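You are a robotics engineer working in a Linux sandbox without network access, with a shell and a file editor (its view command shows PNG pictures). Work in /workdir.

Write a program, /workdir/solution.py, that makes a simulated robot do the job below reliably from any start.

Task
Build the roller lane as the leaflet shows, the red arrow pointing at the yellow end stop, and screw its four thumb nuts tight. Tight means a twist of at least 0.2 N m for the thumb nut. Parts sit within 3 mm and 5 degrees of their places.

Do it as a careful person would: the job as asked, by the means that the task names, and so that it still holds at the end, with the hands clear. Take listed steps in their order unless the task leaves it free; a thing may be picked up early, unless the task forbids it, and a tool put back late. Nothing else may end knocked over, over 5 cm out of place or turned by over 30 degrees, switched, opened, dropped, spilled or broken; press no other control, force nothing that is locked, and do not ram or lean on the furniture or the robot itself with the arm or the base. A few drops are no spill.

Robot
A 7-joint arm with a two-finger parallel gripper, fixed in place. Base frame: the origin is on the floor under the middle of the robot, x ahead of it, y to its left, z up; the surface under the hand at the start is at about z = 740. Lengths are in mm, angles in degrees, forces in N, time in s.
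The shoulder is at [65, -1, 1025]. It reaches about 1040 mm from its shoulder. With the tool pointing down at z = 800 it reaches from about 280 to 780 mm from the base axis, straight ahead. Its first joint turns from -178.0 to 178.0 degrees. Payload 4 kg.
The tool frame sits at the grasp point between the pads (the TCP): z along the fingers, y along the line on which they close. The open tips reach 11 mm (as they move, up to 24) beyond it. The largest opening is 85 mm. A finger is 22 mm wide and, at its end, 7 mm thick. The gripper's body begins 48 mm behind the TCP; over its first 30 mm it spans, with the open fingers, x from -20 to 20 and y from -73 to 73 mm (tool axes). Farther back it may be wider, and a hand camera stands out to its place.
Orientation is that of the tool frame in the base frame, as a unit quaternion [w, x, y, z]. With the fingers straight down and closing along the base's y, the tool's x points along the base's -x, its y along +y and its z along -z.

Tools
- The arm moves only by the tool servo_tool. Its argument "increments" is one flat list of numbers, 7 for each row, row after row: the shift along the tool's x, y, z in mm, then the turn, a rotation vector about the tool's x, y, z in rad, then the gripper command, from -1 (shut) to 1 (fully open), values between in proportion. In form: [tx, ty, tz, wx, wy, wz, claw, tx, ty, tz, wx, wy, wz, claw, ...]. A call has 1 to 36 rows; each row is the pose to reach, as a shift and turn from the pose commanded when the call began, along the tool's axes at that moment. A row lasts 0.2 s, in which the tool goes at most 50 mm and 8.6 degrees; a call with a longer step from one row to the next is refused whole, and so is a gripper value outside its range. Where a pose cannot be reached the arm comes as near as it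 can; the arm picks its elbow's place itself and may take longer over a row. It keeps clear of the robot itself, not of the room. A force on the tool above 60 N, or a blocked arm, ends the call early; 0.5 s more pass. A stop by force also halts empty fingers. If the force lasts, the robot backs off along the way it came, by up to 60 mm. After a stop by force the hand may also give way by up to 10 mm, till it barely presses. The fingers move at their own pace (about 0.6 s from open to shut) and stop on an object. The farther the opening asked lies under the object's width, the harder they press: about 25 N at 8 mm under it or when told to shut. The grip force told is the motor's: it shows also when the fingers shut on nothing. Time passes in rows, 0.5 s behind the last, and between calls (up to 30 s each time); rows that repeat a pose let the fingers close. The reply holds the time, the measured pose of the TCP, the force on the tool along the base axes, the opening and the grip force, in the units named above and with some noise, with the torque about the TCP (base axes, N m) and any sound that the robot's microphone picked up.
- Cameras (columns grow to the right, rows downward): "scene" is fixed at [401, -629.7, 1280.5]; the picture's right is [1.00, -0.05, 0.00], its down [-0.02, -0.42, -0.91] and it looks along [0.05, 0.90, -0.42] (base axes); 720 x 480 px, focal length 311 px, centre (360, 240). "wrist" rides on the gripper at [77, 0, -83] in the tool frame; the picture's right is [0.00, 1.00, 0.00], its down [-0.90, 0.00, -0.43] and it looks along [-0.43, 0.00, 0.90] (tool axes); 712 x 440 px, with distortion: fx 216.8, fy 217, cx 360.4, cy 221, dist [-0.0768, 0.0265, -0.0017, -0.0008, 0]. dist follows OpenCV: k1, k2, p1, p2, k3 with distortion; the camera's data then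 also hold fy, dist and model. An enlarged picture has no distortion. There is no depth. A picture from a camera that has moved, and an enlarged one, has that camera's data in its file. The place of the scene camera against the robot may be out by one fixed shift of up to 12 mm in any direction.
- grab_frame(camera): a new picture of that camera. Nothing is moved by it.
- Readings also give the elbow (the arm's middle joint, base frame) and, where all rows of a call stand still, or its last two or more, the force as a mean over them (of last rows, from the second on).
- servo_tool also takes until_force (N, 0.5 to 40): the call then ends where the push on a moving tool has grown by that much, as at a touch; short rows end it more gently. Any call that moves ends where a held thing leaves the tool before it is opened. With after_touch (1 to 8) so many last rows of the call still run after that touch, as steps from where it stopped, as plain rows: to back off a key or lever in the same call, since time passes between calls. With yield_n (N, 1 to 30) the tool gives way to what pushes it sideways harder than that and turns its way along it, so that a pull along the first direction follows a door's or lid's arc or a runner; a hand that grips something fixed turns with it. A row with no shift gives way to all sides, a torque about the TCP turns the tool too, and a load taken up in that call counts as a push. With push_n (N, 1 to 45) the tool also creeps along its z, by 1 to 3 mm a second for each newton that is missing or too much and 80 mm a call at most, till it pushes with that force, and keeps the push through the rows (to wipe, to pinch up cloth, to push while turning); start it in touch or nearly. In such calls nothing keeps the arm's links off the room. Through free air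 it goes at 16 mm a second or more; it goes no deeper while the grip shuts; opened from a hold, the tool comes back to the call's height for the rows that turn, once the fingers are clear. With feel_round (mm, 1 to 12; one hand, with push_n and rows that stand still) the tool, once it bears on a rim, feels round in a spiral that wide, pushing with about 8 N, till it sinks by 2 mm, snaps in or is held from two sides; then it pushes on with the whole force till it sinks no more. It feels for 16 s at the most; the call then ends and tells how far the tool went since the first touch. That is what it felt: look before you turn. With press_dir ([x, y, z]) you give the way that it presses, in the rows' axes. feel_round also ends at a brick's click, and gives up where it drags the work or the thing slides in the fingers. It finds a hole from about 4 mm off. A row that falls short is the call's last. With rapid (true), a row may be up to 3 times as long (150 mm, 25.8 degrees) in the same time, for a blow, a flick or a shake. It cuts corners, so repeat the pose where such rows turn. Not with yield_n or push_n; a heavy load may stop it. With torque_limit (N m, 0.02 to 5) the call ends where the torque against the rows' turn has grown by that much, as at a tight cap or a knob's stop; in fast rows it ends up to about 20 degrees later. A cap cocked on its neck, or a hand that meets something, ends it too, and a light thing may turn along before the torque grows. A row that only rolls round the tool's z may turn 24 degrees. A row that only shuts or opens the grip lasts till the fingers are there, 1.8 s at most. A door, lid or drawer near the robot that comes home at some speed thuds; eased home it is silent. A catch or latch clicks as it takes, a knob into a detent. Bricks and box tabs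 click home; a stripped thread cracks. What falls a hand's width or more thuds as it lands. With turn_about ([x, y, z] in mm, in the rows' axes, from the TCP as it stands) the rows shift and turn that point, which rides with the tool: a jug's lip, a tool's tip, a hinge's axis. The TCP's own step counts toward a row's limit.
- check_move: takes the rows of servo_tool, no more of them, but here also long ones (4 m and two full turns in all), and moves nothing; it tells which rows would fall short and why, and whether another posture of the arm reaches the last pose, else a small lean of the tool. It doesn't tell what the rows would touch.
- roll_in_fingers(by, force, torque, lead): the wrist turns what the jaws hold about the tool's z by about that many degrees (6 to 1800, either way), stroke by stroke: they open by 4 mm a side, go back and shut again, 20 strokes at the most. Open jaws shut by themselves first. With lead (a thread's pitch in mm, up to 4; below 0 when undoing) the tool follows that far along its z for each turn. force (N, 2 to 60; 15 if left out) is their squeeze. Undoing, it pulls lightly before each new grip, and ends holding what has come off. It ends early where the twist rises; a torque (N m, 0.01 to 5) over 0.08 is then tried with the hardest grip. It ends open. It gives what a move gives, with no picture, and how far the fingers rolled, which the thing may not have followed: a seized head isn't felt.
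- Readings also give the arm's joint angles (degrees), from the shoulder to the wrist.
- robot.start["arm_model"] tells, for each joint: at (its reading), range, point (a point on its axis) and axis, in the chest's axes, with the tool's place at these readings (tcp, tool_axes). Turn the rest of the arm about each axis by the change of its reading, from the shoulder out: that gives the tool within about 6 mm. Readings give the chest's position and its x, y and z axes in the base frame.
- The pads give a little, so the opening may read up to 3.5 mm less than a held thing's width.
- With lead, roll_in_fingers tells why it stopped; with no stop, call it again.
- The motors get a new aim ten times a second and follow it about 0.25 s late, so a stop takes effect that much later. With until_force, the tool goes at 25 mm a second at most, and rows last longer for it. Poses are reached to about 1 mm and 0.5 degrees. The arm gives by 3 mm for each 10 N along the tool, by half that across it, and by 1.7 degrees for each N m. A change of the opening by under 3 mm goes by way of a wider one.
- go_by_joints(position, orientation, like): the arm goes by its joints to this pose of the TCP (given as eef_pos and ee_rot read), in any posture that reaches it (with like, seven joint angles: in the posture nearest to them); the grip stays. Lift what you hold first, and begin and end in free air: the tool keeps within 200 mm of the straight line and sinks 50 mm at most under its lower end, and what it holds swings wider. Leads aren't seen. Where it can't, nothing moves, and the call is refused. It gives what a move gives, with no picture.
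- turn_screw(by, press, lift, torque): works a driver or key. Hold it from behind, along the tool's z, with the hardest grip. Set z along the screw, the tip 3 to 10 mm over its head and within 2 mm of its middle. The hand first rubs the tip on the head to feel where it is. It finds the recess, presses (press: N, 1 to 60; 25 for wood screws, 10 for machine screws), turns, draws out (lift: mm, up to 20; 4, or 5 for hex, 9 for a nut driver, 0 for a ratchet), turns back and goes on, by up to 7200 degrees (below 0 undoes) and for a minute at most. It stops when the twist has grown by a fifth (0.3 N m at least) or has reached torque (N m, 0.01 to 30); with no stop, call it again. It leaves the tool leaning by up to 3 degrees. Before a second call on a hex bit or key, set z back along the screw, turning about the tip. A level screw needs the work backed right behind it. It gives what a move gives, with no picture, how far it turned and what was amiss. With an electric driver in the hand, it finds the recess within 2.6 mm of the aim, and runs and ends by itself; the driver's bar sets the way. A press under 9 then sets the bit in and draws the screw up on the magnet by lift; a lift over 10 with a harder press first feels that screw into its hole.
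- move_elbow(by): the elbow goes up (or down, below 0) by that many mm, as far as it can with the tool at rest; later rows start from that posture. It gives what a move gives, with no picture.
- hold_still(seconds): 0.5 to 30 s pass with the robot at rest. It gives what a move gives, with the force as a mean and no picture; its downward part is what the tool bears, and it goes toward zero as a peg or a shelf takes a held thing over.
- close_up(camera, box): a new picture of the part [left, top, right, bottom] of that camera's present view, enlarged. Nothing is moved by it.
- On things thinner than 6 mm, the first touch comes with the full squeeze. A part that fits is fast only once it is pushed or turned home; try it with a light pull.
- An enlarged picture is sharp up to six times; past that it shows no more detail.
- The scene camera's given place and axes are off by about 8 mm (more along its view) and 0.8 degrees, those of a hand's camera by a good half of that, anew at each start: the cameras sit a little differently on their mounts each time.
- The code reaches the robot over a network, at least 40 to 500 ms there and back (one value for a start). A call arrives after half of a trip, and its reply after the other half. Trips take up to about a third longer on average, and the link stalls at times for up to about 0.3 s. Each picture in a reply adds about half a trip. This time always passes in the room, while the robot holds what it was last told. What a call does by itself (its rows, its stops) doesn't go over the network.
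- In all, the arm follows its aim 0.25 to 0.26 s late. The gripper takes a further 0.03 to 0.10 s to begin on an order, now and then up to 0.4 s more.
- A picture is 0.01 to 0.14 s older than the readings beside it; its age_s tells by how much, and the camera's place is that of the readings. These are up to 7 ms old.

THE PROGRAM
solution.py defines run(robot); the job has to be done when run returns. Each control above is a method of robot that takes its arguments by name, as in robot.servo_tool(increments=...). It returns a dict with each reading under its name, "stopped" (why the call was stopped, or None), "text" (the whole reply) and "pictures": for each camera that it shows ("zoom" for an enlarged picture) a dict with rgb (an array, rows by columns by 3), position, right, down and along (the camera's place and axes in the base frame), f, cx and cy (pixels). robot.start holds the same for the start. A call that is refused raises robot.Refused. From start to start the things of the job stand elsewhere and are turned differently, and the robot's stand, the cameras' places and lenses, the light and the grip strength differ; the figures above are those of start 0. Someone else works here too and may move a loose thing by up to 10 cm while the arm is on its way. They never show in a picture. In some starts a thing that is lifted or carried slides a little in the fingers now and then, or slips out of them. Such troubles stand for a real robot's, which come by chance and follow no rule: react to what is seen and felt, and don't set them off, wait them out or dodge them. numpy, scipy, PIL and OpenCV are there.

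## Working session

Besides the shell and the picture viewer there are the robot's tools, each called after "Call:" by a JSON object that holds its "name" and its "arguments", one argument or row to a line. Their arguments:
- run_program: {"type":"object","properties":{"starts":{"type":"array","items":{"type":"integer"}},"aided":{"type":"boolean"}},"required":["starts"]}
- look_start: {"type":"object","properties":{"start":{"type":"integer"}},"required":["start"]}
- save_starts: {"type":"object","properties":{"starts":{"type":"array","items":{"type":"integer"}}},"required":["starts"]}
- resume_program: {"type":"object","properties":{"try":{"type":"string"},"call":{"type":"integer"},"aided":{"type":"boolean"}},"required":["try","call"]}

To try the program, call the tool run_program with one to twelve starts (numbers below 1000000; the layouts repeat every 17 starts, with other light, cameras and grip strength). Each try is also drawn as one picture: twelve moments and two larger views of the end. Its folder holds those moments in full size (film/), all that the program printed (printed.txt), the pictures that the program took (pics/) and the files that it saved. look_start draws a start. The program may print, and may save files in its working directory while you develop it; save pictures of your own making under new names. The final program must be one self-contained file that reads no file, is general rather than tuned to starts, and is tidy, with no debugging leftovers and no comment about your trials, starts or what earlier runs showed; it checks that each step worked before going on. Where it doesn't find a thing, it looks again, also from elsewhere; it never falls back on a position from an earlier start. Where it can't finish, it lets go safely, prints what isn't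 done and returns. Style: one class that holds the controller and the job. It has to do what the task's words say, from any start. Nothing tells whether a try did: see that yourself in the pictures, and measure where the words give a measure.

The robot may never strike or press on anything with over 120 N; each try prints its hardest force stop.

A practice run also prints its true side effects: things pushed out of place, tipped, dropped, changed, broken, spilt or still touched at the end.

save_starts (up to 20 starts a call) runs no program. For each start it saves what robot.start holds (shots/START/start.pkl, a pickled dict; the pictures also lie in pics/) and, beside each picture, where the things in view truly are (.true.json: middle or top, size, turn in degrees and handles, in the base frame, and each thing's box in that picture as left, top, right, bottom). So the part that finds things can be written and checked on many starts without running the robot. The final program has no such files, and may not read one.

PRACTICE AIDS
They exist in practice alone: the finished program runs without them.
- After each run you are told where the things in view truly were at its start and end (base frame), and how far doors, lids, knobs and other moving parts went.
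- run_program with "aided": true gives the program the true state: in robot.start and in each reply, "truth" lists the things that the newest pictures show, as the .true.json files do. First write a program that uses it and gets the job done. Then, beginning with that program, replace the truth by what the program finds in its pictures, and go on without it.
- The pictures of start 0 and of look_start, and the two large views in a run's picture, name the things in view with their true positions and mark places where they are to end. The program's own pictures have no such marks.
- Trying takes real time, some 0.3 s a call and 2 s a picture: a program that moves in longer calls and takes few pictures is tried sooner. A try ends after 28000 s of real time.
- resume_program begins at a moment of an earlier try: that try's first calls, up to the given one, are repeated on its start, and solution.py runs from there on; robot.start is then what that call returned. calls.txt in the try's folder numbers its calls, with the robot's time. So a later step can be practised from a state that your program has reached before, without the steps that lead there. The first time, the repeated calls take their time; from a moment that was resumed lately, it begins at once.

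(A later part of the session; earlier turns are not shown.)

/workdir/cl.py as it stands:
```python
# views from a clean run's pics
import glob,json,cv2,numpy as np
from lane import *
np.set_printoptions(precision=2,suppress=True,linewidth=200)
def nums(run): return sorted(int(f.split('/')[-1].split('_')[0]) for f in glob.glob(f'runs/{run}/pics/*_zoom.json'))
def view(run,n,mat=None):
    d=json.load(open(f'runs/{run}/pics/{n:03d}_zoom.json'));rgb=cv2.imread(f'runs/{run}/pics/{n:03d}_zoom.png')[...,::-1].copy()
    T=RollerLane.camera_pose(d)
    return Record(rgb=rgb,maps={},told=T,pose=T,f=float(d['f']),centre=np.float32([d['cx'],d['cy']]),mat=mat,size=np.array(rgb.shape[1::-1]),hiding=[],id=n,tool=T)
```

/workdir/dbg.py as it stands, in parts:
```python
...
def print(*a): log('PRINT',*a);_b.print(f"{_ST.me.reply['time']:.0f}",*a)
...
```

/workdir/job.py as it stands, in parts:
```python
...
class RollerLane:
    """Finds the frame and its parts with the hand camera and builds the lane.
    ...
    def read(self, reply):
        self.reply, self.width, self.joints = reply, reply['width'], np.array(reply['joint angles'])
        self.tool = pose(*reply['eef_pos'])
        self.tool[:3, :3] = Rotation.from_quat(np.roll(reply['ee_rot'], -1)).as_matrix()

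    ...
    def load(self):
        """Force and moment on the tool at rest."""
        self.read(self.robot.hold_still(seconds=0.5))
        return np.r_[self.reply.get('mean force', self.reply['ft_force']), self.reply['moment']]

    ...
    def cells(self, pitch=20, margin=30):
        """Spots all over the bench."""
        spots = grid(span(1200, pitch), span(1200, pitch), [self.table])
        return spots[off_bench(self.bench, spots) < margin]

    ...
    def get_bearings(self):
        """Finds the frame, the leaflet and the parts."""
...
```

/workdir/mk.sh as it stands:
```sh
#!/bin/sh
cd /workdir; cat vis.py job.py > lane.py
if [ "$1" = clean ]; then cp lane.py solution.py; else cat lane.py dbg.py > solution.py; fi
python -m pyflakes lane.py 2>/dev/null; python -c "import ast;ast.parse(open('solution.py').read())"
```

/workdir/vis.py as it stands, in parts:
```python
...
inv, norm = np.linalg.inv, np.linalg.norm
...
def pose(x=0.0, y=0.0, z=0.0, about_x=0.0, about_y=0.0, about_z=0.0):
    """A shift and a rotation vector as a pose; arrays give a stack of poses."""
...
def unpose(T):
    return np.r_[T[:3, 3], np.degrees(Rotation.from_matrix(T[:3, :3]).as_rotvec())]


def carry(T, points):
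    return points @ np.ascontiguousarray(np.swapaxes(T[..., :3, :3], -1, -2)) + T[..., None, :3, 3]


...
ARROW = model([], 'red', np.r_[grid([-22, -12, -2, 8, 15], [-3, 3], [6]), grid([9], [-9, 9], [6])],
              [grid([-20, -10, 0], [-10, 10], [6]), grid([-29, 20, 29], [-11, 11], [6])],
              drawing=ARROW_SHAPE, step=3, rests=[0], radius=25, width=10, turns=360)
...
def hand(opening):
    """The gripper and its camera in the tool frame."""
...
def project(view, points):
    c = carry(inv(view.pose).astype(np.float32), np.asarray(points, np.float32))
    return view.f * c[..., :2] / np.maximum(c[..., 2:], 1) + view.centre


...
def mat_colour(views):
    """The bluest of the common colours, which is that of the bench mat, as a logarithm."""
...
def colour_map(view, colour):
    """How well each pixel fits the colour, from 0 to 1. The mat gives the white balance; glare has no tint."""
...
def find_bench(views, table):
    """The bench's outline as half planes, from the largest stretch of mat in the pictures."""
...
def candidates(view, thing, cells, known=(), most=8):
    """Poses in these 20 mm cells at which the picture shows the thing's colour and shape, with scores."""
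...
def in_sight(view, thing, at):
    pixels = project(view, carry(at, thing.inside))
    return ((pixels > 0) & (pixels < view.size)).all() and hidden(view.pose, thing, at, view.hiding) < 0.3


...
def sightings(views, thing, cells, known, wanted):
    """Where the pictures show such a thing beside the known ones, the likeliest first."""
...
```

```bash
cd /workdir; cat > d191.py <<'E'
import pickle,sys,time
from cl import *
run='035_start191'
N=nums(run);V=[view(run,n) for n in N]
for n,v in list(zip(N,V))[:40]:print(n,v.pose[:3,3].round(),round(v.f),end=' | ')
print(len(N))
sel=V[:30]
cv2.imwrite('/tmp/d.png',np.vstack([np.hstack([cv2.resize(v.rgb,(320,198)) for v in sel[i:i+6]]) for i in range(0,30,6)])[...,::-1])
E
python d191.py; grep -n "def get_bearings" -A32 job.py; sed -n 205,330p job.py; sed -n 425,482p vis.py
```

```text
5 [ 470.  110. 1146.] 207 | 6 [ 470.  110. 1146.] 412 | 7 [ 470.  110. 1146.] 408 | 9 [ 333.  322. 1145.] 207 | 10 [ 333.  322. 1145.] 412 | 11 [ 333.  322. 1145.] 408 | 14 [ 458. -144. 1149.] 207 | 15 [ 458. -144. 1149.] 412 | 16 [ 458. -144. 1149.] 408 | 18 [ 302. -349. 1146.] 207 | 19 [ 302. -348. 1146.] 412 | 20 [ 302. -348. 1146.] 408 | 23 [ 311. -161. 1082.] 207 | 24 [ 311. -161. 1082.] 412 | 25 [ 311. -161. 1081.] 408 | 28 [ 310.  162. 1080.] 207 | 29 [ 310.  161. 1080.] 412 | 30 [ 310.  161. 1080.] 408 | 34 [ 685. -275.  953.] 207 | 37 [ 627. -316. 1044.] 215 | 41 [ 698. -402. 1005.] 262 | 44 [ 726. -418. 1007.] 252 | 48 [ 589. -374. 1043.] 215 | 51 [ 580. -446.  953.] 219 | 56 [ 620. -209.  954.] 275 | 59 [ 586. -266. 1042.] 214 | 63 [ 634. -335. 1003.] 263 | 66 [ 603. -316. 1007.] 247 | 70 [ 550. -325. 1045.] 215 | 73 [ 517. -382.  952.] 207 | 77 [ 418.  222. 1149.] 207 | 78 [ 418.  222. 1148.] 412 | 79 [ 418.  222. 1148.] 408 |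 81 [ 484.  -23. 1148.] 207 | 82 [ 484.  -22. 1148.] 412 | 83 [ 484.  -22. 1148.] 408 | 86 [ 394. -261. 1146.] 207 | 87 [ 394. -260. 1146.] 412 | 88 [ 394. -260. 1146.] 408 | 90 [ 182. -405. 1149.] 207 | 126
304:    def get_bearings(self):
305-        """Finds the frame, the leaflet and the parts."""
306-        azimuth, _, height = to_polar(self.aim)[:3]
307-        self.line(pose(z=max(1060 - height, 0)) @ self.aim)
308-        self.swing(from_polar(np.clip(azimuth, -55, 85), 400, 1060, 0, 31, 0))
309-        for first in (15, 32, -5, 45):
310-            try:
311-                views = self.survey(first)
312-                for arrow in sightings(views, ARROW, self.cells(), [], 1)[:2]:
313-                    self.find_leaflet(views, arrow.at)
314-                    if self.calibrate(arrow.at):
315-                        return self.take_stock(views)
316-            except self.troubles as trouble:
317-                print(trouble)
318-            self.leaflet = None
319-        raise RuntimeError('the frame was not found')
320-
321-    def take_stock(self, views):
322-        """Goes over the pictures of the bench again, now that the camera is measured."""
323-        self.correct(views)
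324-        self.find_leaflet(views, self.frame)
325-        self.bare, self.last_seen = bare_mat(views[::3], self.table), self.frame[:2, 3]
326-        for view in views:
327-            view.hiding += self.fixtures()
328-        self.find_parts(views)
329-
330-    def frame_in_place(self, view):
331-        """Whether the picture shows the frame where it was."""
332-        at, contrast, _ = fit_edges([view], assembly(self.placed), self.frame, [1, 1, 0, 0, 0, 0.3])
333-        moved = unpose(inv(self.frame) @ at)
334-        return contrast > 0.48 and norm(moved[:2]) + 2.5 * abs(moved[5]) < 2.5
335-
336-    def measure_frame(self):
    def survey(self, first):
        """Pictures of the whole bench: from round the robot as far as it reaches, then along its near edge."""
        views, left = [], list(range(first - 175, 150, 35))
        ahead = [first]
        while ahead:
            azimuth = min(ahead, key=lambda a: abs(a - to_polar(self.aim)[0]))
            left.remove(azimuth)
            views += self.pictures_from(from_polar(azimuth, 400, 1035, 0, 31, 0))
            self.mat = mat_colour(views)
            for view in views:
                view.mat, view.maps = self.mat, {}
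            self.bench = find_bench(views[::3], self.table)
            ahead = [a for a in left if off_bench(self.bench, from_polar(a, 620, 0, 0, 0, 0)[:3, 3]) < 100]
        *outward, away = max(self.bench, key=lambda side: off_bench(side[None], SHOULDER))
        edge = pose(*SHOULDER, about_z=heading(outward)) @ pose(-away - outward @ SHOULDER[:2])
        for side in (1, -1) if (inv(edge) @ self.aim)[1, 3] > 0 else (-1, 1):
            views += self.pictures_from(self.stand_over((edge @ pose(-40, 160 * side))[:2, 3], -90 * side))
        return views

    def find_leaflet(self, views, frame):
        behind = frame @ pose(about_z=180 * (frame[:2, 1] @ frame[:2, 3] < 0))
        best = behind @ pose(y=240)
        for x, y, turn, step in ((200, 150, 45, 10), (12, 12, 4, 3)):
            poses = best @ pose(*grid(span(x, 1.5 * step), span(y, step), [0], [0], [0], span(turn, step / 3)).T)
            score = sum(colour_score(view, LEAFLET, poses @ LEAN) for view in views[::3])
            best = poses[score.argmax()]
        self.leaflet = best

    def find_parts(self, views):
        """Lists the loose parts, the grey ones last as they are the least sure."""
        cells = self.cells()
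        cells = cells[norm(cells[:, :2] - SHOULDER[:2], axis=1) < WORK_RADIUS]
        for name in sorted(PARTS, key=lambda n: (PARTS[n].colour in GREYS, -PARTS[n].radius)):
            thing, loose, wanted = PARTS[name], self.loose[name], len(dict(STEPS)[name])
            for seen in sightings(views, thing, cells, self.things(), wanted):
                sure = seen.score > (0.72 if thing.colour == 'steel' else 0.88)
                if len(loose) < wanted and sure and not overlaps(thing, seen.at, self.things()):
                    loose.append(seen.at)

    def views_of(self, at, points, stands):
        """Pictures of the points from above that pose, with the hand turned and tilted as far as it is easy."""
        azimuth, radius = to_polar(at)[:2]
        views = []
        for yaw, pitch, height in stands:
            options = [(back / 20 + up / 15 + 20 * less,
                        from_polar(azimuth, radius - back, self.table + height + up, yaw * (1 - less), pitch, 0))
                       for back, up, less in product((0, -40, 30, 60, 90, 150, 220), (0, 50, 110), (0, 0.3))]
            self.travel(min(options, key=lambda option: option[0] + self.ease(option[1]))[1])
            self.load()
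            views.append(self.look(points))
        return views

    def frame_views(self, frame, stands):
        return self.views_of(frame, carry(frame @ pose(z=-20), corners_of(FRAME, -40)), stands)

    def calibrate(self, arrow):
        """Measures the frame and how the camera sits on the hand, first by the arrow, then by all edges."""
        views = self.frame_views(arrow, [(90, -20, 160), (90, 25, 195), (0, 0, 180), (0, 22, 160),
                                         (-90, 25, 195), (-90, -20, 160)])
        told = np.concatenate([view.told[:3, 3] - view.tool[:3, 3] for view in views])
        mixing = np.vstack([np.c_[view.tool[:3, :3], np.eye(3)] for view in views])
        self.camera.shift = np.linalg.lstsq(mixing, told, rcond=None)[0][3:]
        self.correct(views)
        cells = carry(arrow, grid(span(20, 20), span(20, 20), [0]))
        guesses = [guess for view in views for guess in candidates(view, ARROW, cells, most=1)]
        arrow = max(guesses, key=lambda guess: guess[0], default=(0, arrow))[1]
        corners, near, seen = np.array(ARROW_SHAPE), arrow @ pose(*grid(span(20, 1), span(20, 1), [0]).T), []
        for view in views:
            score = colour_score(view, ARROW, near)
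            at = near[score > score.max() - 0.02].mean(0)
            at, contrast, _ = fit_edges([view], ARROW, at, [3, 3, 5, 0, 0, 3])
            if contrast > 0.55:
                seen.append((view, project(view, carry(at, corners))))
        if len(seen) < len(views) - 2:
            return False

        def misses(x):
            self.camera.fix = pose(*x[:6])
            self.correct(views)
            points = carry(arrow @ pose(*x[6:9], about_z=x[9]), corners)
            pixels = [(project(view, points) - found).ravel() for view, found in seen]
            return np.concatenate(pixels + [x[:3] / 10, x[3:6] / 2])

        x = np.zeros(10)
        for _ in range(4):
            slope = np.array([misses(x + d) - misses(x - d) for d in 0.1 * np.eye(10)]).T / 0.2
            x -= np.linalg.lstsq(slope, misses(x), rcond=None)[0]
        if misses(x).std() > 1:
            self.camera.fix = np.eye(4)
            return False
        frame = arrow @ pose(*x[6:9], about_z=x[9])
        for _ in range(3):
            frame, contrast, fix = fit_edges(views, FRAME, frame, [2, 2, 2, 0, 0, 1], mount_slack=[3, 3, 3, 1, 1, 1])
            self.camera.fix = self.camera.fix @ fix
            self.correct(views)
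        if contrast > 0.55:
            self.frame, self.table = frame, frame[2, 3]
        return contrast > 0.55

    def get_bearings(self):
        """Finds the frame, the leaflet and the parts."""
        azimuth, _, height = to_polar(self.aim)[:3]
        self.line(pose(z=max(1060 - height, 0)) @ self.aim)
        self.swing(from_polar(np.clip(azimuth, -55, 85), 400, 1060, 0, 31, 0))
        for first in (15, 32, -5, 45):
            try:
                views = self.survey(first)
                for arrow in sightings(views, ARROW, self.cells(), [], 1)[:2]:
                    self.find_leaflet(views, arrow.at)
                    if self.calibrate(arrow.at):
                        return self.take_stock(views)
            except self.troubles as trouble:
                print(trouble)
            self.leaflet = None
        raise RuntimeError('the frame was not found')

    def take_stock(self, views):
        """Goes over the pictures of the bench again, now that the camera is measured."""
        self.correct(views)
        self.find_leaflet(views, self.frame)
        self.bare, self.last_seen = bare_mat(views[::3], self.table), self.frame[:2, 3]
        for view in views:
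            view.hiding += self.fixtures()
        self.find_parts(views)

    def frame_in_place(self, view):
        r, light, b = cv2.split(cv2.GaussianBlur(logarithm(view), (0, 0), 0.7) - view.mat)
        tinted = ramp(np.minimum.reduce(cv2.split(view.rgb)).astype(np.float32), 240, 200)
        a, b = tinted * (r - light - 0.13), tinted * (b - light + 0.14)
        vivid, hue, cold = np.hypot(a, b), np.degrees(np.arctan2(b, a)), (b - a) / np.sqrt(2)

        def tint(middle, half, least):
            return ramp(abs((hue - middle + 180) % 360 - 180), half + 8, half) * ramp(vivid, 0.7 * least, least)

        def grey(least, most):
            return (ramp(cold, 0.14, 0.07) * ramp(vivid, 0.32, 0.2)
                    * ramp(light, least - 0.25, least) * ramp(light, most + 0.25, most))

        view.maps[colour] = {
            'red': lambda: tint(-2, 18, 0.45),
            'orange': lambda: tint(-48, 14, 1.0),
            'yellow': lambda: tint(-82, 10, 0.55),
            'green': lambda: tint(-150, 25, 0.35),
            'blue': lambda: tint(128, 25, 0.42),
            'mat': lambda: tint(133, 30, 0.11) * ramp(vivid, 0.42, 0.3),
            'steel': lambda: grey(-0.6, 3),
            'dark': lambda: grey(-1.1, 0.3),
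            'white': lambda: grey(0.45, 3),
        }[colour]().astype(np.float32)
    return view.maps[colour]


def bare_mat(views, table):
    """Where the pictures show the mat, as a map of 10 mm squares round the robot."""
    spots = grid(span(1200, 10), span(1200, 10), [table])
    mat = np.max([lookup(colour_map(view, 'mat'), project(view, spots)) for view in views], 0)
    return mat.reshape(241, 241) > 0.6


def room_on(bare, points):
    """How far the bare mat reaches around each point."""
    room = 10 * cv2.distanceTransform(bare.astype(np.uint8), cv2.DIST_L2, 3)
    return lookup(room, points[..., 1::-1] / 10 + 120)


def find_bench(views, table):
    """The bench's outline as half planes, from the largest stretch of mat in the pictures."""
    mat = cv2.morphologyEx(bare_mat(views, table).astype(np.uint8), cv2.MORPH_OPEN, np.ones((4, 4)))
    patches = cv2.connectedComponents(cv2.dilate(mat, np.ones((9, 9))))[1] * mat
    if not patches.any():
        return np.array([[0, 0, -100.0]])
    return ConvexHull(10 * np.argwhere(patches == np.bincount(patches.ravel())[1:].argmax() + 1) - 1200).equations


def off_bench(bench, spots):
    """How far the spots lie outside the bench; below 0 on it."""
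    return (spots[..., :2] @ bench[:, :2].T + bench[:, 2]).max(-1)


def colour_share(view, colour, poses, points):
    pixels = project(view, carry(poses.astype(np.float32), points.astype(np.float32)))
    return lookup(colour_map(view, colour), pixels).mean(-1)
```

View /tmp/d.png

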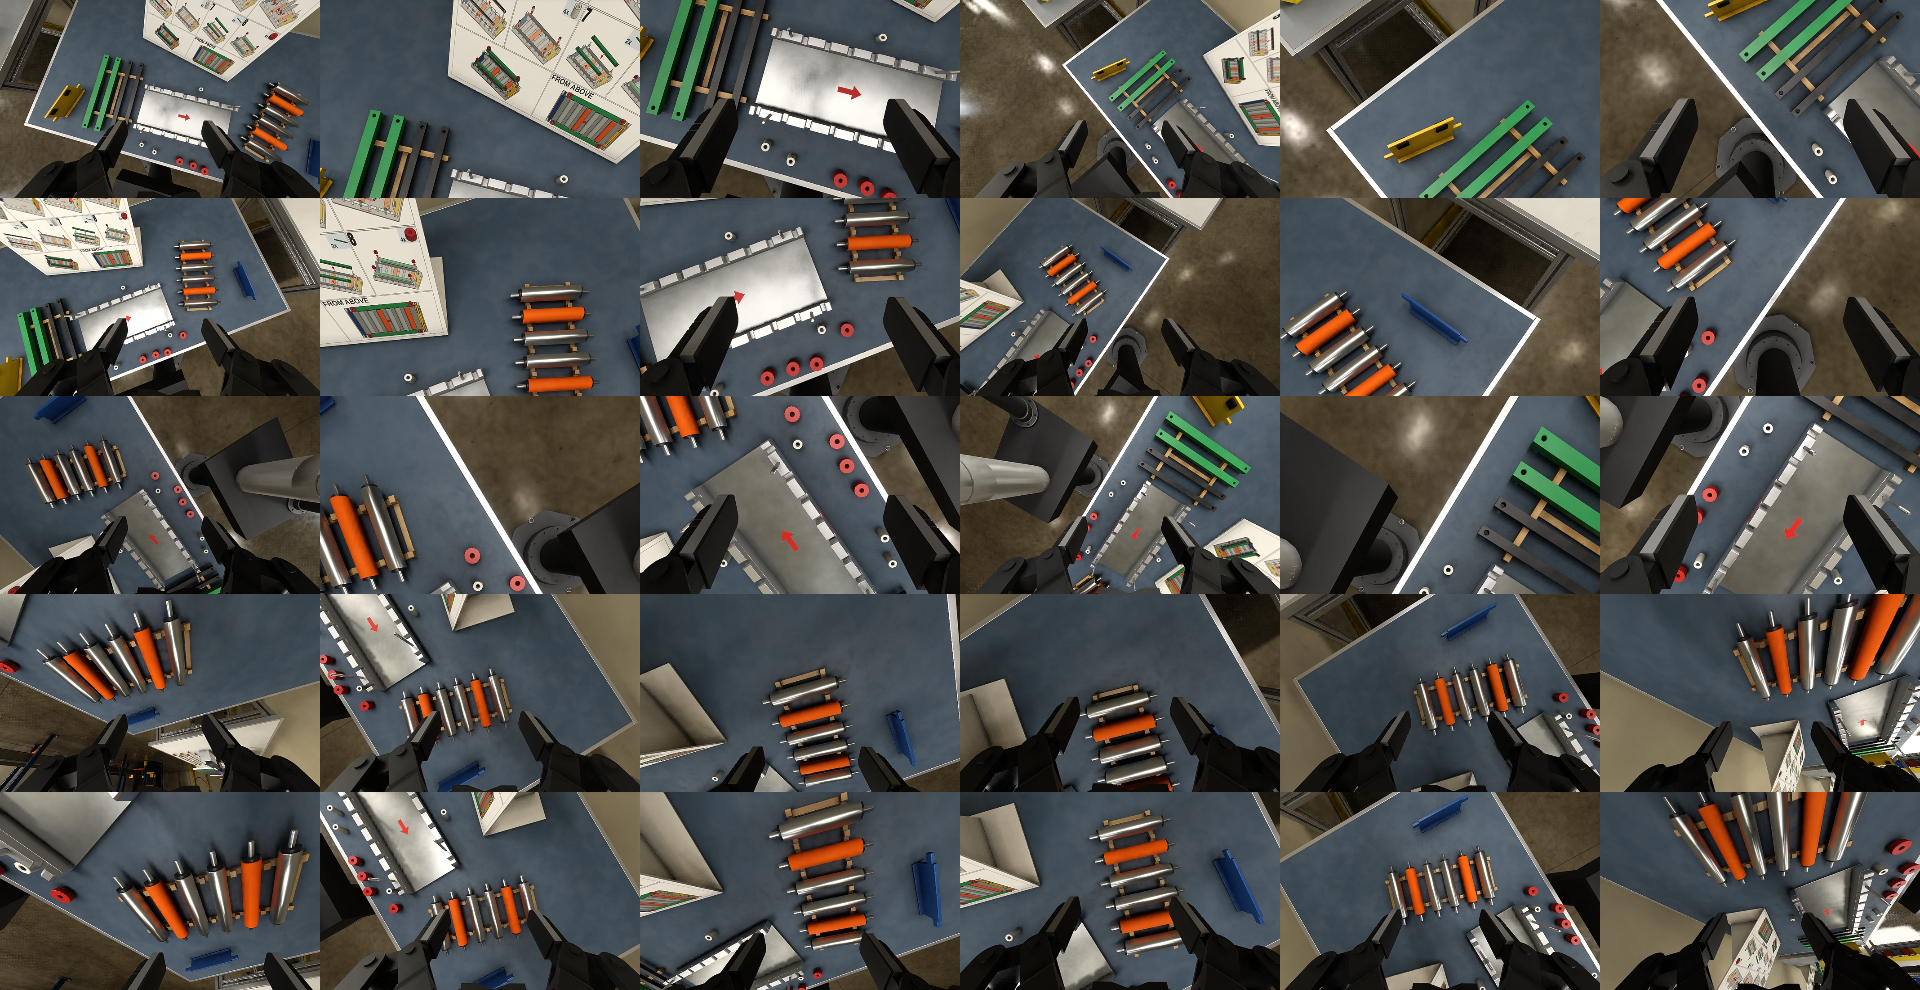

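```bash
cd /workdir; cat > d191.py <<'E'
import pickle,sys,time
from cl import *
run='035_start191'
class R: start=pickle.load(open('/workdir/shots/6/start.pkl','rb'));Refused=KeyError
me=RollerLane(R);N=nums(run);S=[view(run,n) for n in N[:18]]
for v in S:v.tool=v.told@inv(me.camera.mount);v.hiding=[(hand(85),v.tool)]
for k in range(0,18,3):S[k+1].tool=S[k+2].tool=S[k].tool
me.mat=mat_colour(S);print(me.mat,np.exp(me.mat))
for v in S:v.mat=me.mat
me.bench=find_bench(S[::3],740);cells=me.cells();print(len(cells),me.table)
for v in S:
    print(v.id,[(round(float(c),2),unpose(a)[[0,1,5]].round().tolist(),bool(in_sight(v,ARROW,a))) for c,a in candidates(v,ARROW,cells)][:4])
for s in sightings(S,ARROW,cells,[],1)[:8]:print(unpose(s.at),'%.2f %.2f %.2f'%(s.contrast,s.colour,s.score))
A=pose(463,15,740,0,0,-89)
for v in S:
    if in_sight(v,ARROW,A):
        p=project(v,carry(A,ARROW.inside)).mean(0).astype(int);w=v.rgb[max(p[1]-14,0):p[1]+14,max(p[0]-14,0):p[0]+14].reshape(-1,3).astype(float)
        if not len(w):continue
        c=w[np.argsort(w[:,1]/(w[:,0]+1))[:12]].mean(0);r,l,b=np.log(c+8)-me.mat;a,b=r-l-.13,b-l+.14
        print(v.id,c.round(),'hue %.0f vivid %.2f'%(np.degrees(np.arctan2(b,a)),np.hypot(a,b)))
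cv2.imwrite('/tmp/d.png',np.vstack([np.hstack([S[k].rgb,np.dstack([colour_map(S[k],'red')*255]*3).astype(np.uint8)]) for k in (2,14)])[...,::-1])
E
time python d191.py; sed -n 405,425p vis.py; sed -n 609,622p vis.py; grep -n "ARROW" vis.py
```

```text
[4.36 4.49 4.59] [78.04 88.91 98.35]
2520 740.0
5 [(1.0, [458.0, 4.0, -89.0], True), (0.87, [662.0, -388.0, -105.0], True), (0.73, [506.0, -354.0, -106.0], True), (0.59, [921.0, -308.0, 140.0], True)]
6 [(0.33, [743.0, -135.0, -16.0], True), (0.33, [775.0, -7.0, -2.0], True), (0.32, [702.0, 15.0, 0.0], True), (0.33, [859.0, -144.0, -14.0], True)]
7 [(1.0, [458.0, 3.0, -90.0], True), (0.75, [276.0, -125.0, 81.0], False), (0.58, [283.0, -15.0, -109.0], False), (0.58, [275.0, -70.0, 27.0], False)]
9 [(0.9, [470.0, -8.0, -89.0], False), (0.65, [283.0, -86.0, 53.0], False), (0.54, [286.0, -32.0, 62.0], False), (0.5, [302.0, -41.0, -167.0], False)]
10 []
11 [(0.55, [471.0, 4.0, -91.0], False)]
14 [(0.84, [658.0, -361.0, 74.0], True), (0.66, [462.0, 8.0, -179.0], False), (0.68, [643.0, -410.0, -111.0], True), (0.56, [924.0, -125.0, -174.0], True)]
15 [(0.83, [655.0, -375.0, -106.0], True), (0.58, [917.0, -132.0, 165.0], True), (0.51, [502.0, -330.0, 75.0], True), (0.54, [925.0, -120.0, -75.0], True)]
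16 [(0.67, [455.0, 0.0, 91.0], False), (0.58, [280.0, -2.0, 97.0], False), (0.58, [280.0, -57.0, 135.0], False), (0.58, [265.0, -102.0, -22.0], False)]
18 [(0.87, [656.0, -375.0, -104.0], True), (0.73, [283.0, 15.0, -58.0], False), (0.62, [464.0, 12.0, 97.0], False), (0.56, [320.0, -175.0, 121.0], True)]
19 [(0.81, [510.0, -315.0, 75.0], True), (0.78, [660.0, -364.0, 76.0], True), (0.42, [608.0, -347.0, 73.0], True), (0.43, [643.0, -374.0, -15.0], True)]
20 [(0.79, [507.0, -325.0, -106.0], True), (0.63, [279.0, -75.0, -116.0], False), (0.58, [319.0, -175.0, 73.0], True), (0.5, [286.0, -95.0, 169.0], False)]
23 [(1.0, [469.0, 28.0, -89.0], True), (0.85, [520.0, -315.0, 75.0], True), (0.83, [607.0, -362.0, -108.0], True), (0.59, [677.0, -354.0, -120.0], True)]
24 [(0.83, [520.0, -328.0, -107.0], True), (0.58, [325.0, -177.0, -101.0], True), (0.58, [285.0, -96.0, 147.0], True), (0.42, [465.0, -312.0, -108.0], True)]
25 [(1.0, [468.0, 28.0, -90.0], True), (0.83, [523.0, -317.0, 73.0], True), (0.58, [292.0, 7.0, 100.0], True), (0.58, [325.0, -178.0, -109.0], True)]
28 [(1.0, [477.0, 7.0, -89.0], True), (0.73, [306.0, -70.0, 107.0], False), (0.7, [475.0, -336.0, -118.0], False), (0.7, [335.0, -208.0, -83.0], False)]
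29 []
30 [(1.0, [476.0, 6.0, -91.0], True), (0.75, [336.0, -205.0, 90.0], False), (0.74, [305.0, -68.0, 120.0], False), (0.58, [301.0, -10.0, -93.0], True)]
[ 663.65 -357.29  740.      0.      0.     73.13] 0.48 0.30 0.78
[ 532.93 -275.61  740.      0.      0.     78.44] 0.49 0.03 0.75
[477.25   7.7  740.     0.     0.   -89.96] 0.38 0.32 0.73
[457.47   4.62 740.     0.     0.   -89.47] 0.36 0.25 0.70
[ 605.79 -365.8   740.     -0.     -0.   -108.07] 0.37 0.28 0.66
[270.11 -94.67 740.     0.     0.   138.24] 0.45 0.02 0.61
[ 611.74 -312.77  740.      0.      0.     71.16] 0.48 0.02 0.60
[ 508.22 -325.05  740.      0.      0.     74.58] 0.41 0.23 0.59
5 [175.  56.  52.] hue -2 vivid 1.05
7 [175.  44.  41.] hue -2 vivid 1.25
23 [182.  37.  31.] hue -4 vivid 1.45
25 [208.  44.  37.] hue -4 vivid 1.44
28 [222.  45.  37.] hue -5 vivid 1.48
30 [229.  47.  39.] hue -5 vivid 1.47

def logarithm(view):
    return np.log(view.rgb.astype(np.float32) + 8)


def mat_colour(views):
    """The bluest of the common colours, which is that of the bench mat, as a logarithm."""
    logs = np.vstack([cv2.blur(logarithm(view), (5, 5)).reshape(-1, 3)[::23].copy() for view in views])
    logs = logs[(logs[:, 1] > 3.6) & (logs[:, 1] < 5.3)]
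    tints = logs[:, ::2] - logs[:, 1:2]
    counts, a, b = np.histogram2d(*tints.T, 40, [[-0.8, 0.4], [-0.6, 0.6]])
    counts = cv2.GaussianBlur(counts, (0, 0), 1)
    peaks = np.argwhere((counts == cv2.dilate(counts, np.ones((3, 3)))) & (counts >= 0.15 * counts.max()))
    i, j = max(peaks, key=lambda peak: peak[1] - peak[0])
    return np.median(logs[(abs(tints - (a[i], b[j]) - 0.015) < 0.05).all(1)], 0)


def colour_map(view, colour):
    """How well each pixel fits the colour, from 0 to 1. The mat gives the white balance; glare has no tint."""
    if colour not in view.maps:
        r, light, b = cv2.split(cv2.GaussianBlur(logarithm(view), (0, 0), 0.7) - view.mat)
    best, angles = scores.max(0), turns[scores.argmax(0)]
    found = []
    while len(found) < most and best.max() > 0.2:
        k = best.argmax()
        at = pose(*spots[k], 0, 0, angles[k])
        closer = at @ pose(*grid(span(step, step / 3), span(step, step / 3), [0], [0], [0],
                                 span(turn * bool(thing.radius), turn / 4)).T)
        score = colour_score(view, thing, closer)
        top = score > score.max() - 0.02
        at = at @ pose(*np.mean([unpose(inv(at) @ T) for T in closer[top]], 0))
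        found.append((float(score.max()), at))
        best[covers(thing, at, spots)] = 0
    return found

238:ARROW_SHAPE = [(x, y, 6) for x, y in
240:ARROW = model([], 'red', np.r_[grid([-22, -12, -2, 8, 15], [-3, 3], [6]), grid([9], [-9, 9], [6])],
242:              drawing=ARROW_SHAPE, step=3, rests=[0], radius=25, width=10, turns=360)
247:              drawing=ARROW_SHAPE, step=1)
274:    return model(solids, drawing=ARROW_SHAPE, step=1)
real	0m4.789s
user	0m6.598s
sys	0m0.088s
```

View /tmp/d.png

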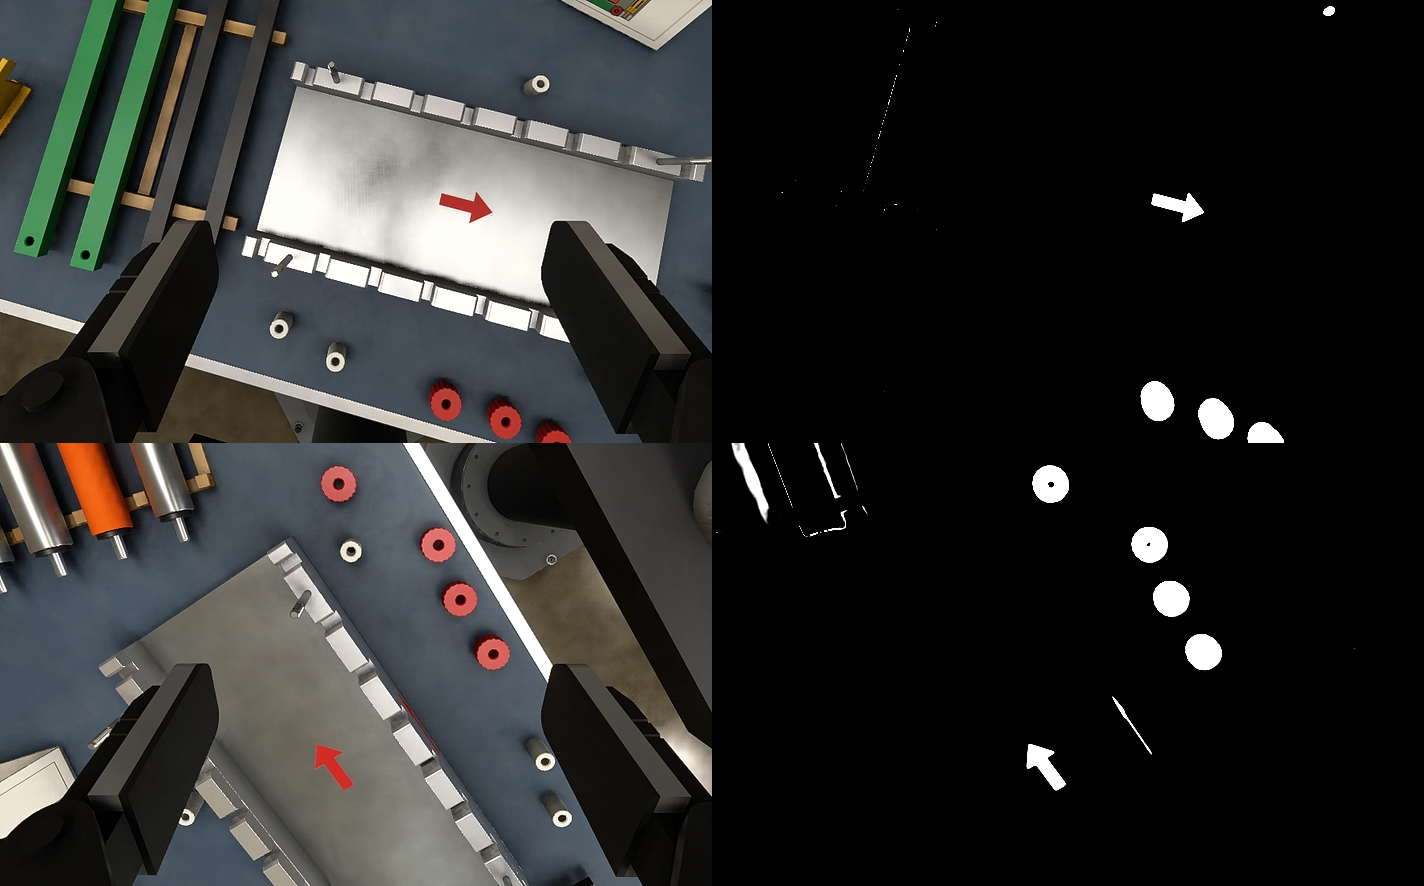

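```bash
cd /workdir; python - <<'E'
s=open('job.py').read()
old="""                for arrow in sightings(views, ARROW, self.cells(), [], 1)[:2]:
"""
new="""                for arrow in self.arrows(views):
"""
assert s.count(old)==1
s=s.replace(old,new)
old="""    def get_bearings(self):
"""
new='''    def arrows(self, views):
        """Where the arrow may be: by all pictures, then by single ones, which disagree till the camera is measured."""
        cells = self.cells()
        yield from sightings(views, ARROW, cells, [], 1)[:1]
        singly = [seen for view in views for seen in sightings([view], ARROW, cells, [], 1)[:1]]
        yield from sorted(singly, key=lambda seen: -seen.score)[:2]

'''+old
assert s.count(old)==1
open('job.py','w').write(s.replace(old,new))
E
./mk.sh clean; python lint.py | tail -3; diff final_v9.py solution.py
cat > d191.py <<'E'
import pickle,sys,time
from cl import *
class R: start=pickle.load(open('/workdir/shots/6/start.pkl','rb'));Refused=KeyError
for s in sys.argv[1:]:
    run='035_start'+s;t=time.time()
    me=RollerLane(R);N=nums(run);S=[view(run,n) for n in N[:18]]
    for v in S:v.tool=v.told@inv(me.camera.mount);v.hiding=[(hand(85),v.tool)]
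    for k in range(0,18,3):S[k+1].tool=S[k+2].tool=S[k].tool
    me.mat=mat_colour(S)
    for v in S:v.mat=me.mat
    me.bench=find_bench(S[::3],740)
    print(s,[(unpose(a.at)[[0,1,5]].round().tolist(),round(float(a.score),2)) for a in me.arrows(S)],round(time.time()-t),flush=True)
E
timeout 50 python d191.py 191 184 186 & timeout 50 python d191.py 188 192 193; wait
```

```text
[]
1095a1096,1102
>     def arrows(self, views):
>         """Where the arrow may be: by all pictures, then by single ones, which disagree till the camera is measured."""
>         cells = self.cells()
>         yield from sightings(views, ARROW, cells, [], 1)[:1]
>         singly = [seen for view in views for seen in sightings([view], ARROW, cells, [], 1)[:1]]
>         yield from sorted(singly, key=lambda seen: -seen.score)[:2]
> 
1104c1111
<                 for arrow in sightings(views, ARROW, self.cells(), [], 1)[:2]:
---
>                 for arrow in self.arrows(views):
188 [([516.0, -69.0, 89.0], 0.87), ([515.0, -69.0, 88.0], 1.27), ([516.0, -63.0, 88.0], 1.27)] 9
191 [([664.0, -357.0, 73.0], 0.78), ([457.0, 4.0, -90.0], 1.34), ([457.0, 5.0, -89.0], 1.28)] 9
192 [([466.0, 253.0, -44.0], 1.13), ([467.0, 253.0, -44.0], 1.24), ([466.0, 252.0, -45.0], 1.2)] 5
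184 [([449.0, -115.0, -91.0], 0.89), ([449.0, -115.0, -91.0], 1.31), ([449.0, -114.0, -91.0], 1.23)] 10
193 [([477.0, 366.0, -44.0], 1.19), ([480.0, 365.0, -45.0], 1.29), ([476.0, 366.0, -45.0], 1.27)] 5
186 [([410.0, 392.0, -35.0], 0.77), ([410.0, 394.0, -36.0], 1.22), ([420.0, 392.0, -35.0], 1.22)] 5
```

```bash
cd /workdir; python - <<'E'
import cv2,numpy as np,glob
ims=[]
for s in (180,184,185,186,187,188,189,190,192,193):
    im=cv2.imread(f'runs/035_start{s}/film.png');h,w=im.shape[:2]
    f=sorted(glob.glob(f'runs/035_start{s}/film/*'))
    if s==180:print(im.shape,f)
    im=cv2.resize(im[int(h*.58):],(960,330));cv2.putText(im,str(s),(5,30),0,1,(0,0,255),2);ims.append(im)
cv2.imwrite('/tmp/e.png',np.vstack([np.hstack(ims[i:i+2]) for i in range(0,10,2)]))
E
```

```text
(1000, 1280, 3) ['runs/035_start180/film/00_0s.png', 'runs/035_start180/film/01_59s.png', 'runs/035_start180/film/02_121s.png', 'runs/035_start180/film/03_202s.png', 'runs/035_start180/film/04_282s.png', 'runs/035_start180/film/05_436s.png', 'runs/035_start180/film/06_610s.png', 'runs/035_start180/film/07_887s.png', 'runs/035_start180/film/08_1038s.png', 'runs/035_start180/film/09_1286s.png', 'runs/035_start180/film/10_1505s.png', 'runs/035_start180/film/11_1831s.png']
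```

View /tmp/e.png

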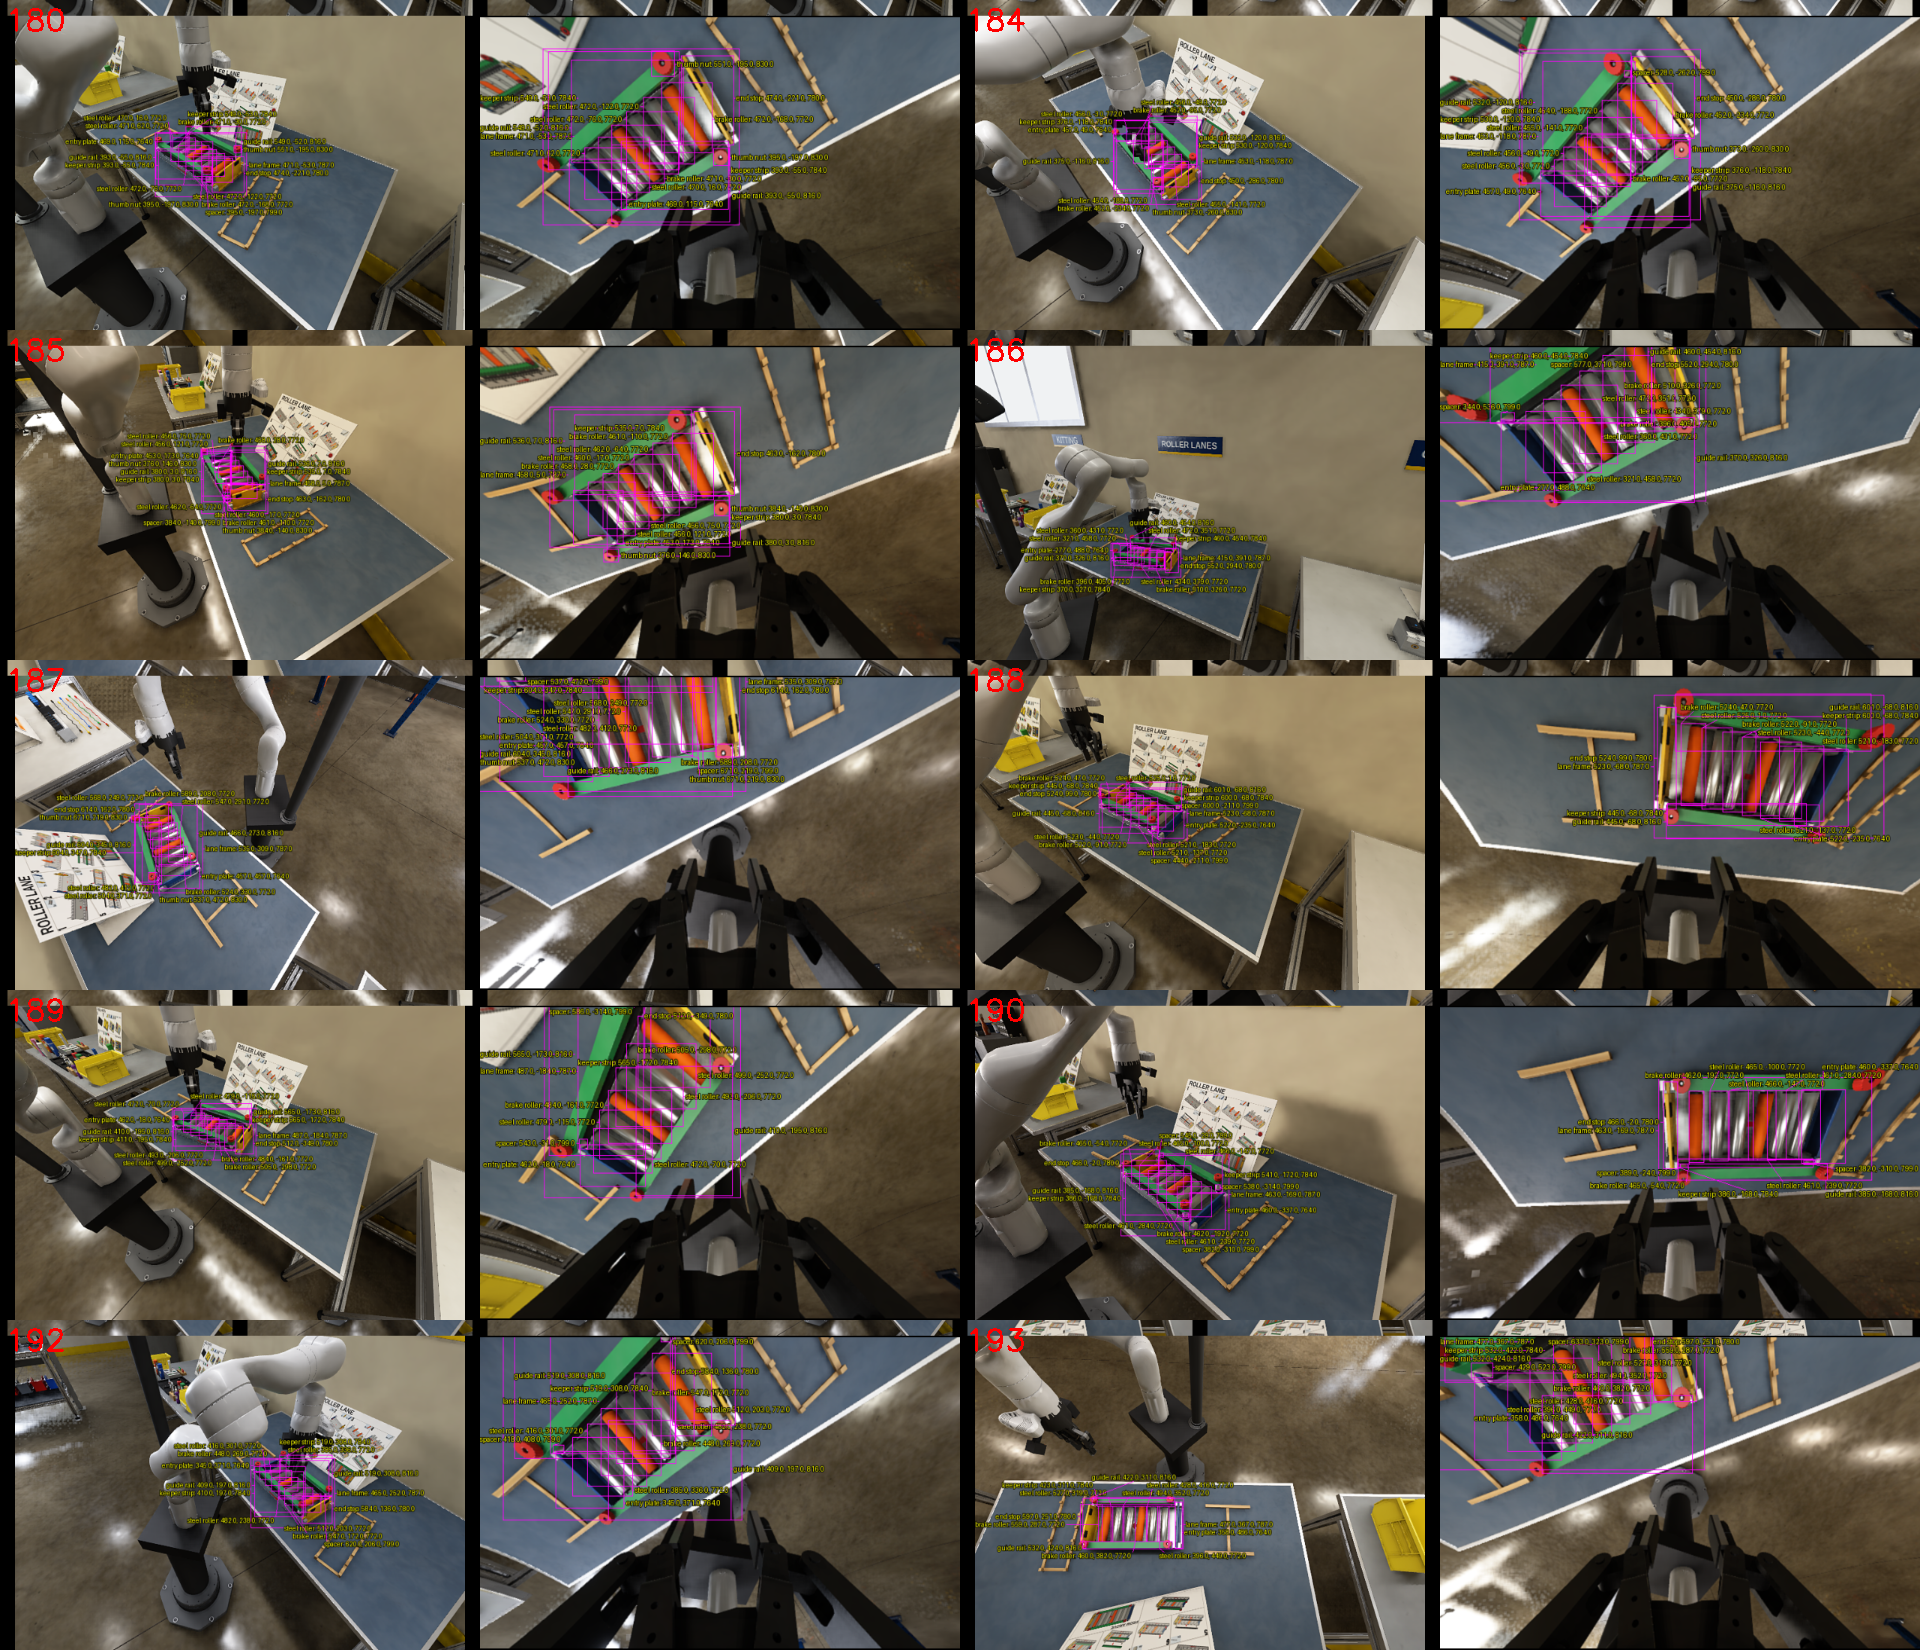

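Call:
{"name": "run_program", "arguments": {
  "starts": [191,194],
  "aided": false
}}

```text
start 191: the program ran to its end; ended at 1696 s after 910 calls; force stops 0; side effects: none; picture: runs/036_start191/film.png
truly, at the start (base frame, mm): lane frame middle [463.0, 15.0, 787.0], turned -89.0 degrees; steel roller middle [565.0, -336.0, 760.0], turned -17.0 degrees; steel roller middle [422.0, -291.0, 760.0], turned -17.0 degrees; brake roller middle [470.0, -306.0, 760.0], turned -17.0 degrees; steel roller middle [661.0, -365.0, 760.0], turned -17.0 degrees; steel roller middle [518.0, -321.0, 760.0], turned -17.0 degrees; brake roller middle [613.0, -350.0, 760.0], turned -17.0 degrees; end stop middle [401.0, 476.0, 775.0], turned 75.0 degrees; entry plate middle [442.0, -503.0, 759.0], turned 88.0 degrees; spacer middle [589.0, -21.0, 751.0], turned 49.0 degrees; spacer middle [346.0, -136.0, 751.0], turned 16.0 degrees; keeper strip middle [481.0, 239.0, 756.0], turned 2.0 degrees; guide rail middle [478.0, 339.0, 758.0], turned 2.0 degrees; spacer middle [319.0, 152.0, 751.0], turned -139.0 degrees; spacer middle [306.0, 97.0, 751.0], turned -49.0 degrees; keeper strip middle [480.0, 287.0, 756.0], turned 2.0 degrees
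truly, at the end (base frame, mm): lane frame middle [463.0, 16.0, 787.0], turned -89.0 degrees; steel roller middle [466.0, -7.0, 772.0], turned 91.0 degrees; steel roller middle [463.0, 131.0, 772.0], turned 91.0 degrees; brake roller middle [464.0, 39.0, 772.0], turned 91.0 degrees; steel roller middle [465.0, -54.0, 772.0], turned 91.0 degrees; steel roller middle [463.0, 85.0, 772.0], turned 91.0 degrees; brake roller middle [464.0, -100.0, 772.0], turned 91.0 degrees; end stop middle [466.0, -152.0, 780.0], turned 91.0 degrees; entry plate middle [462.0, 184.0, 764.0], turned 91.0 degrees; spacer middle [387.0, -129.0, 799.0], turned 19.0 degrees; keeper strip middle [542.0, 17.0, 784.0], turned 91.0 degrees; guide rail middle [542.0, 17.0, 816.0], turned 91.0 degrees; keeper strip middle [386.0, 15.0, 784.0], turned 91.0 degrees; guide rail middle [385.0, 15.0, 816.0], turned 91.0 degrees; thumb nut middle [383.0, 158.0, 830.0], turned -19.0 degrees; thumb nut middle [387.0, -128.0, 830.0], turned -140.0 degrees
the spacer is not where it was seen
a thumb nut is tight: the twist rose to 0.40 N m
a thumb nut is tight: the twist rose to 0.40 N m
a thumb nut is tight: the twist rose to 0.40 N m
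a thumb nut is tight: the twist rose to 0.40 N m
The lane is built and its four nuts are tight.

start 194: the program ran to its end; ended at 1845 s after 896 calls; force stops 0; side effects: none; picture: runs/036_start194/film.png
truly, at the start (base frame, mm): lane frame middle [391.0, 371.0, 787.0], turned -47.0 degrees; steel roller middle [625.0, 179.0, 760.0], turned 50.0 degrees; steel roller middle [529.0, 64.0, 760.0], turned 50.0 degrees; brake roller middle [561.0, 102.0, 760.0], turned 50.0 degrees; steel roller middle [689.0, 256.0, 760.0], turned 50.0 degrees; steel roller middle [593.0, 141.0, 760.0], turned 50.0 degrees; brake roller middle [657.0, 218.0, 760.0], turned 50.0 degrees; end stop middle [51.0, 741.0, 775.0], turned -67.0 degrees; entry plate middle [783.0, 65.0, 759.0], turned 59.0 degrees; spacer middle [164.0, 413.0, 751.0], turned -130.0 degrees; spacer middle [129.0, 437.0, 751.0], turned 132.0 degrees; keeper strip middle [213.0, 581.0, 756.0], turned 45.0 degrees; guide rail middle [142.0, 652.0, 758.0], turned 45.0 degrees; spacer middle [90.0, 453.0, 751.0], turned 47.0 degrees; spacer middle [343.0, 592.0, 751.0], turned 31.0 degrees; keeper strip middle [179.0, 615.0, 756.0], turned 45.0 degrees
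truly, at the end (base frame, mm): lane frame middle [391.0, 371.0, 787.0], turned -47.0 degrees; steel roller middle [439.0, 321.0, 772.0], turned 133.0 degrees; steel roller middle [314.0, 456.0, 772.0], turned 133.0 degrees; brake roller middle [375.0, 389.0, 772.0], turned 133.0 degrees; steel roller middle [345.0, 423.0, 772.0], turned 133.0 degrees; steel roller middle [407.0, 356.0, 772.0], turned 133.0 degrees; brake roller middle [470.0, 288.0, 772.0], turned 133.0 degrees; end stop middle [508.0, 250.0, 780.0], turned -47.0 degrees; entry plate middle [277.0, 493.0, 764.0], turned 133.0 degrees; spacer middle [350.0, 530.0, 799.0], turned -117.0 degrees; keeper strip middle [448.0, 424.0, 784.0], turned 133.0 degrees; guide rail middle [448.0, 425.0, 816.0], turned 133.0 degrees; spacer middle [546.0, 321.0, 799.0], turned -1.0 degrees; spacer middle [433.0, 213.0, 799.0], turned -15.0 degrees; keeper strip middle [335.0, 318.0, 784.0], turned 133.0 degrees; guide rail middle [334.0, 318.0, 816.0], turned 133.0 degrees
a thumb nut is tight: the twist rose to 0.40 N m
a thumb nut is tight: the twist rose to 0.40 N m
a thumb nut is tight: the twist rose to 0.25 N m
a thumb nut is tight: the twist rose to 0.40 N m
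The lane is built and its four nuts are tight.
```

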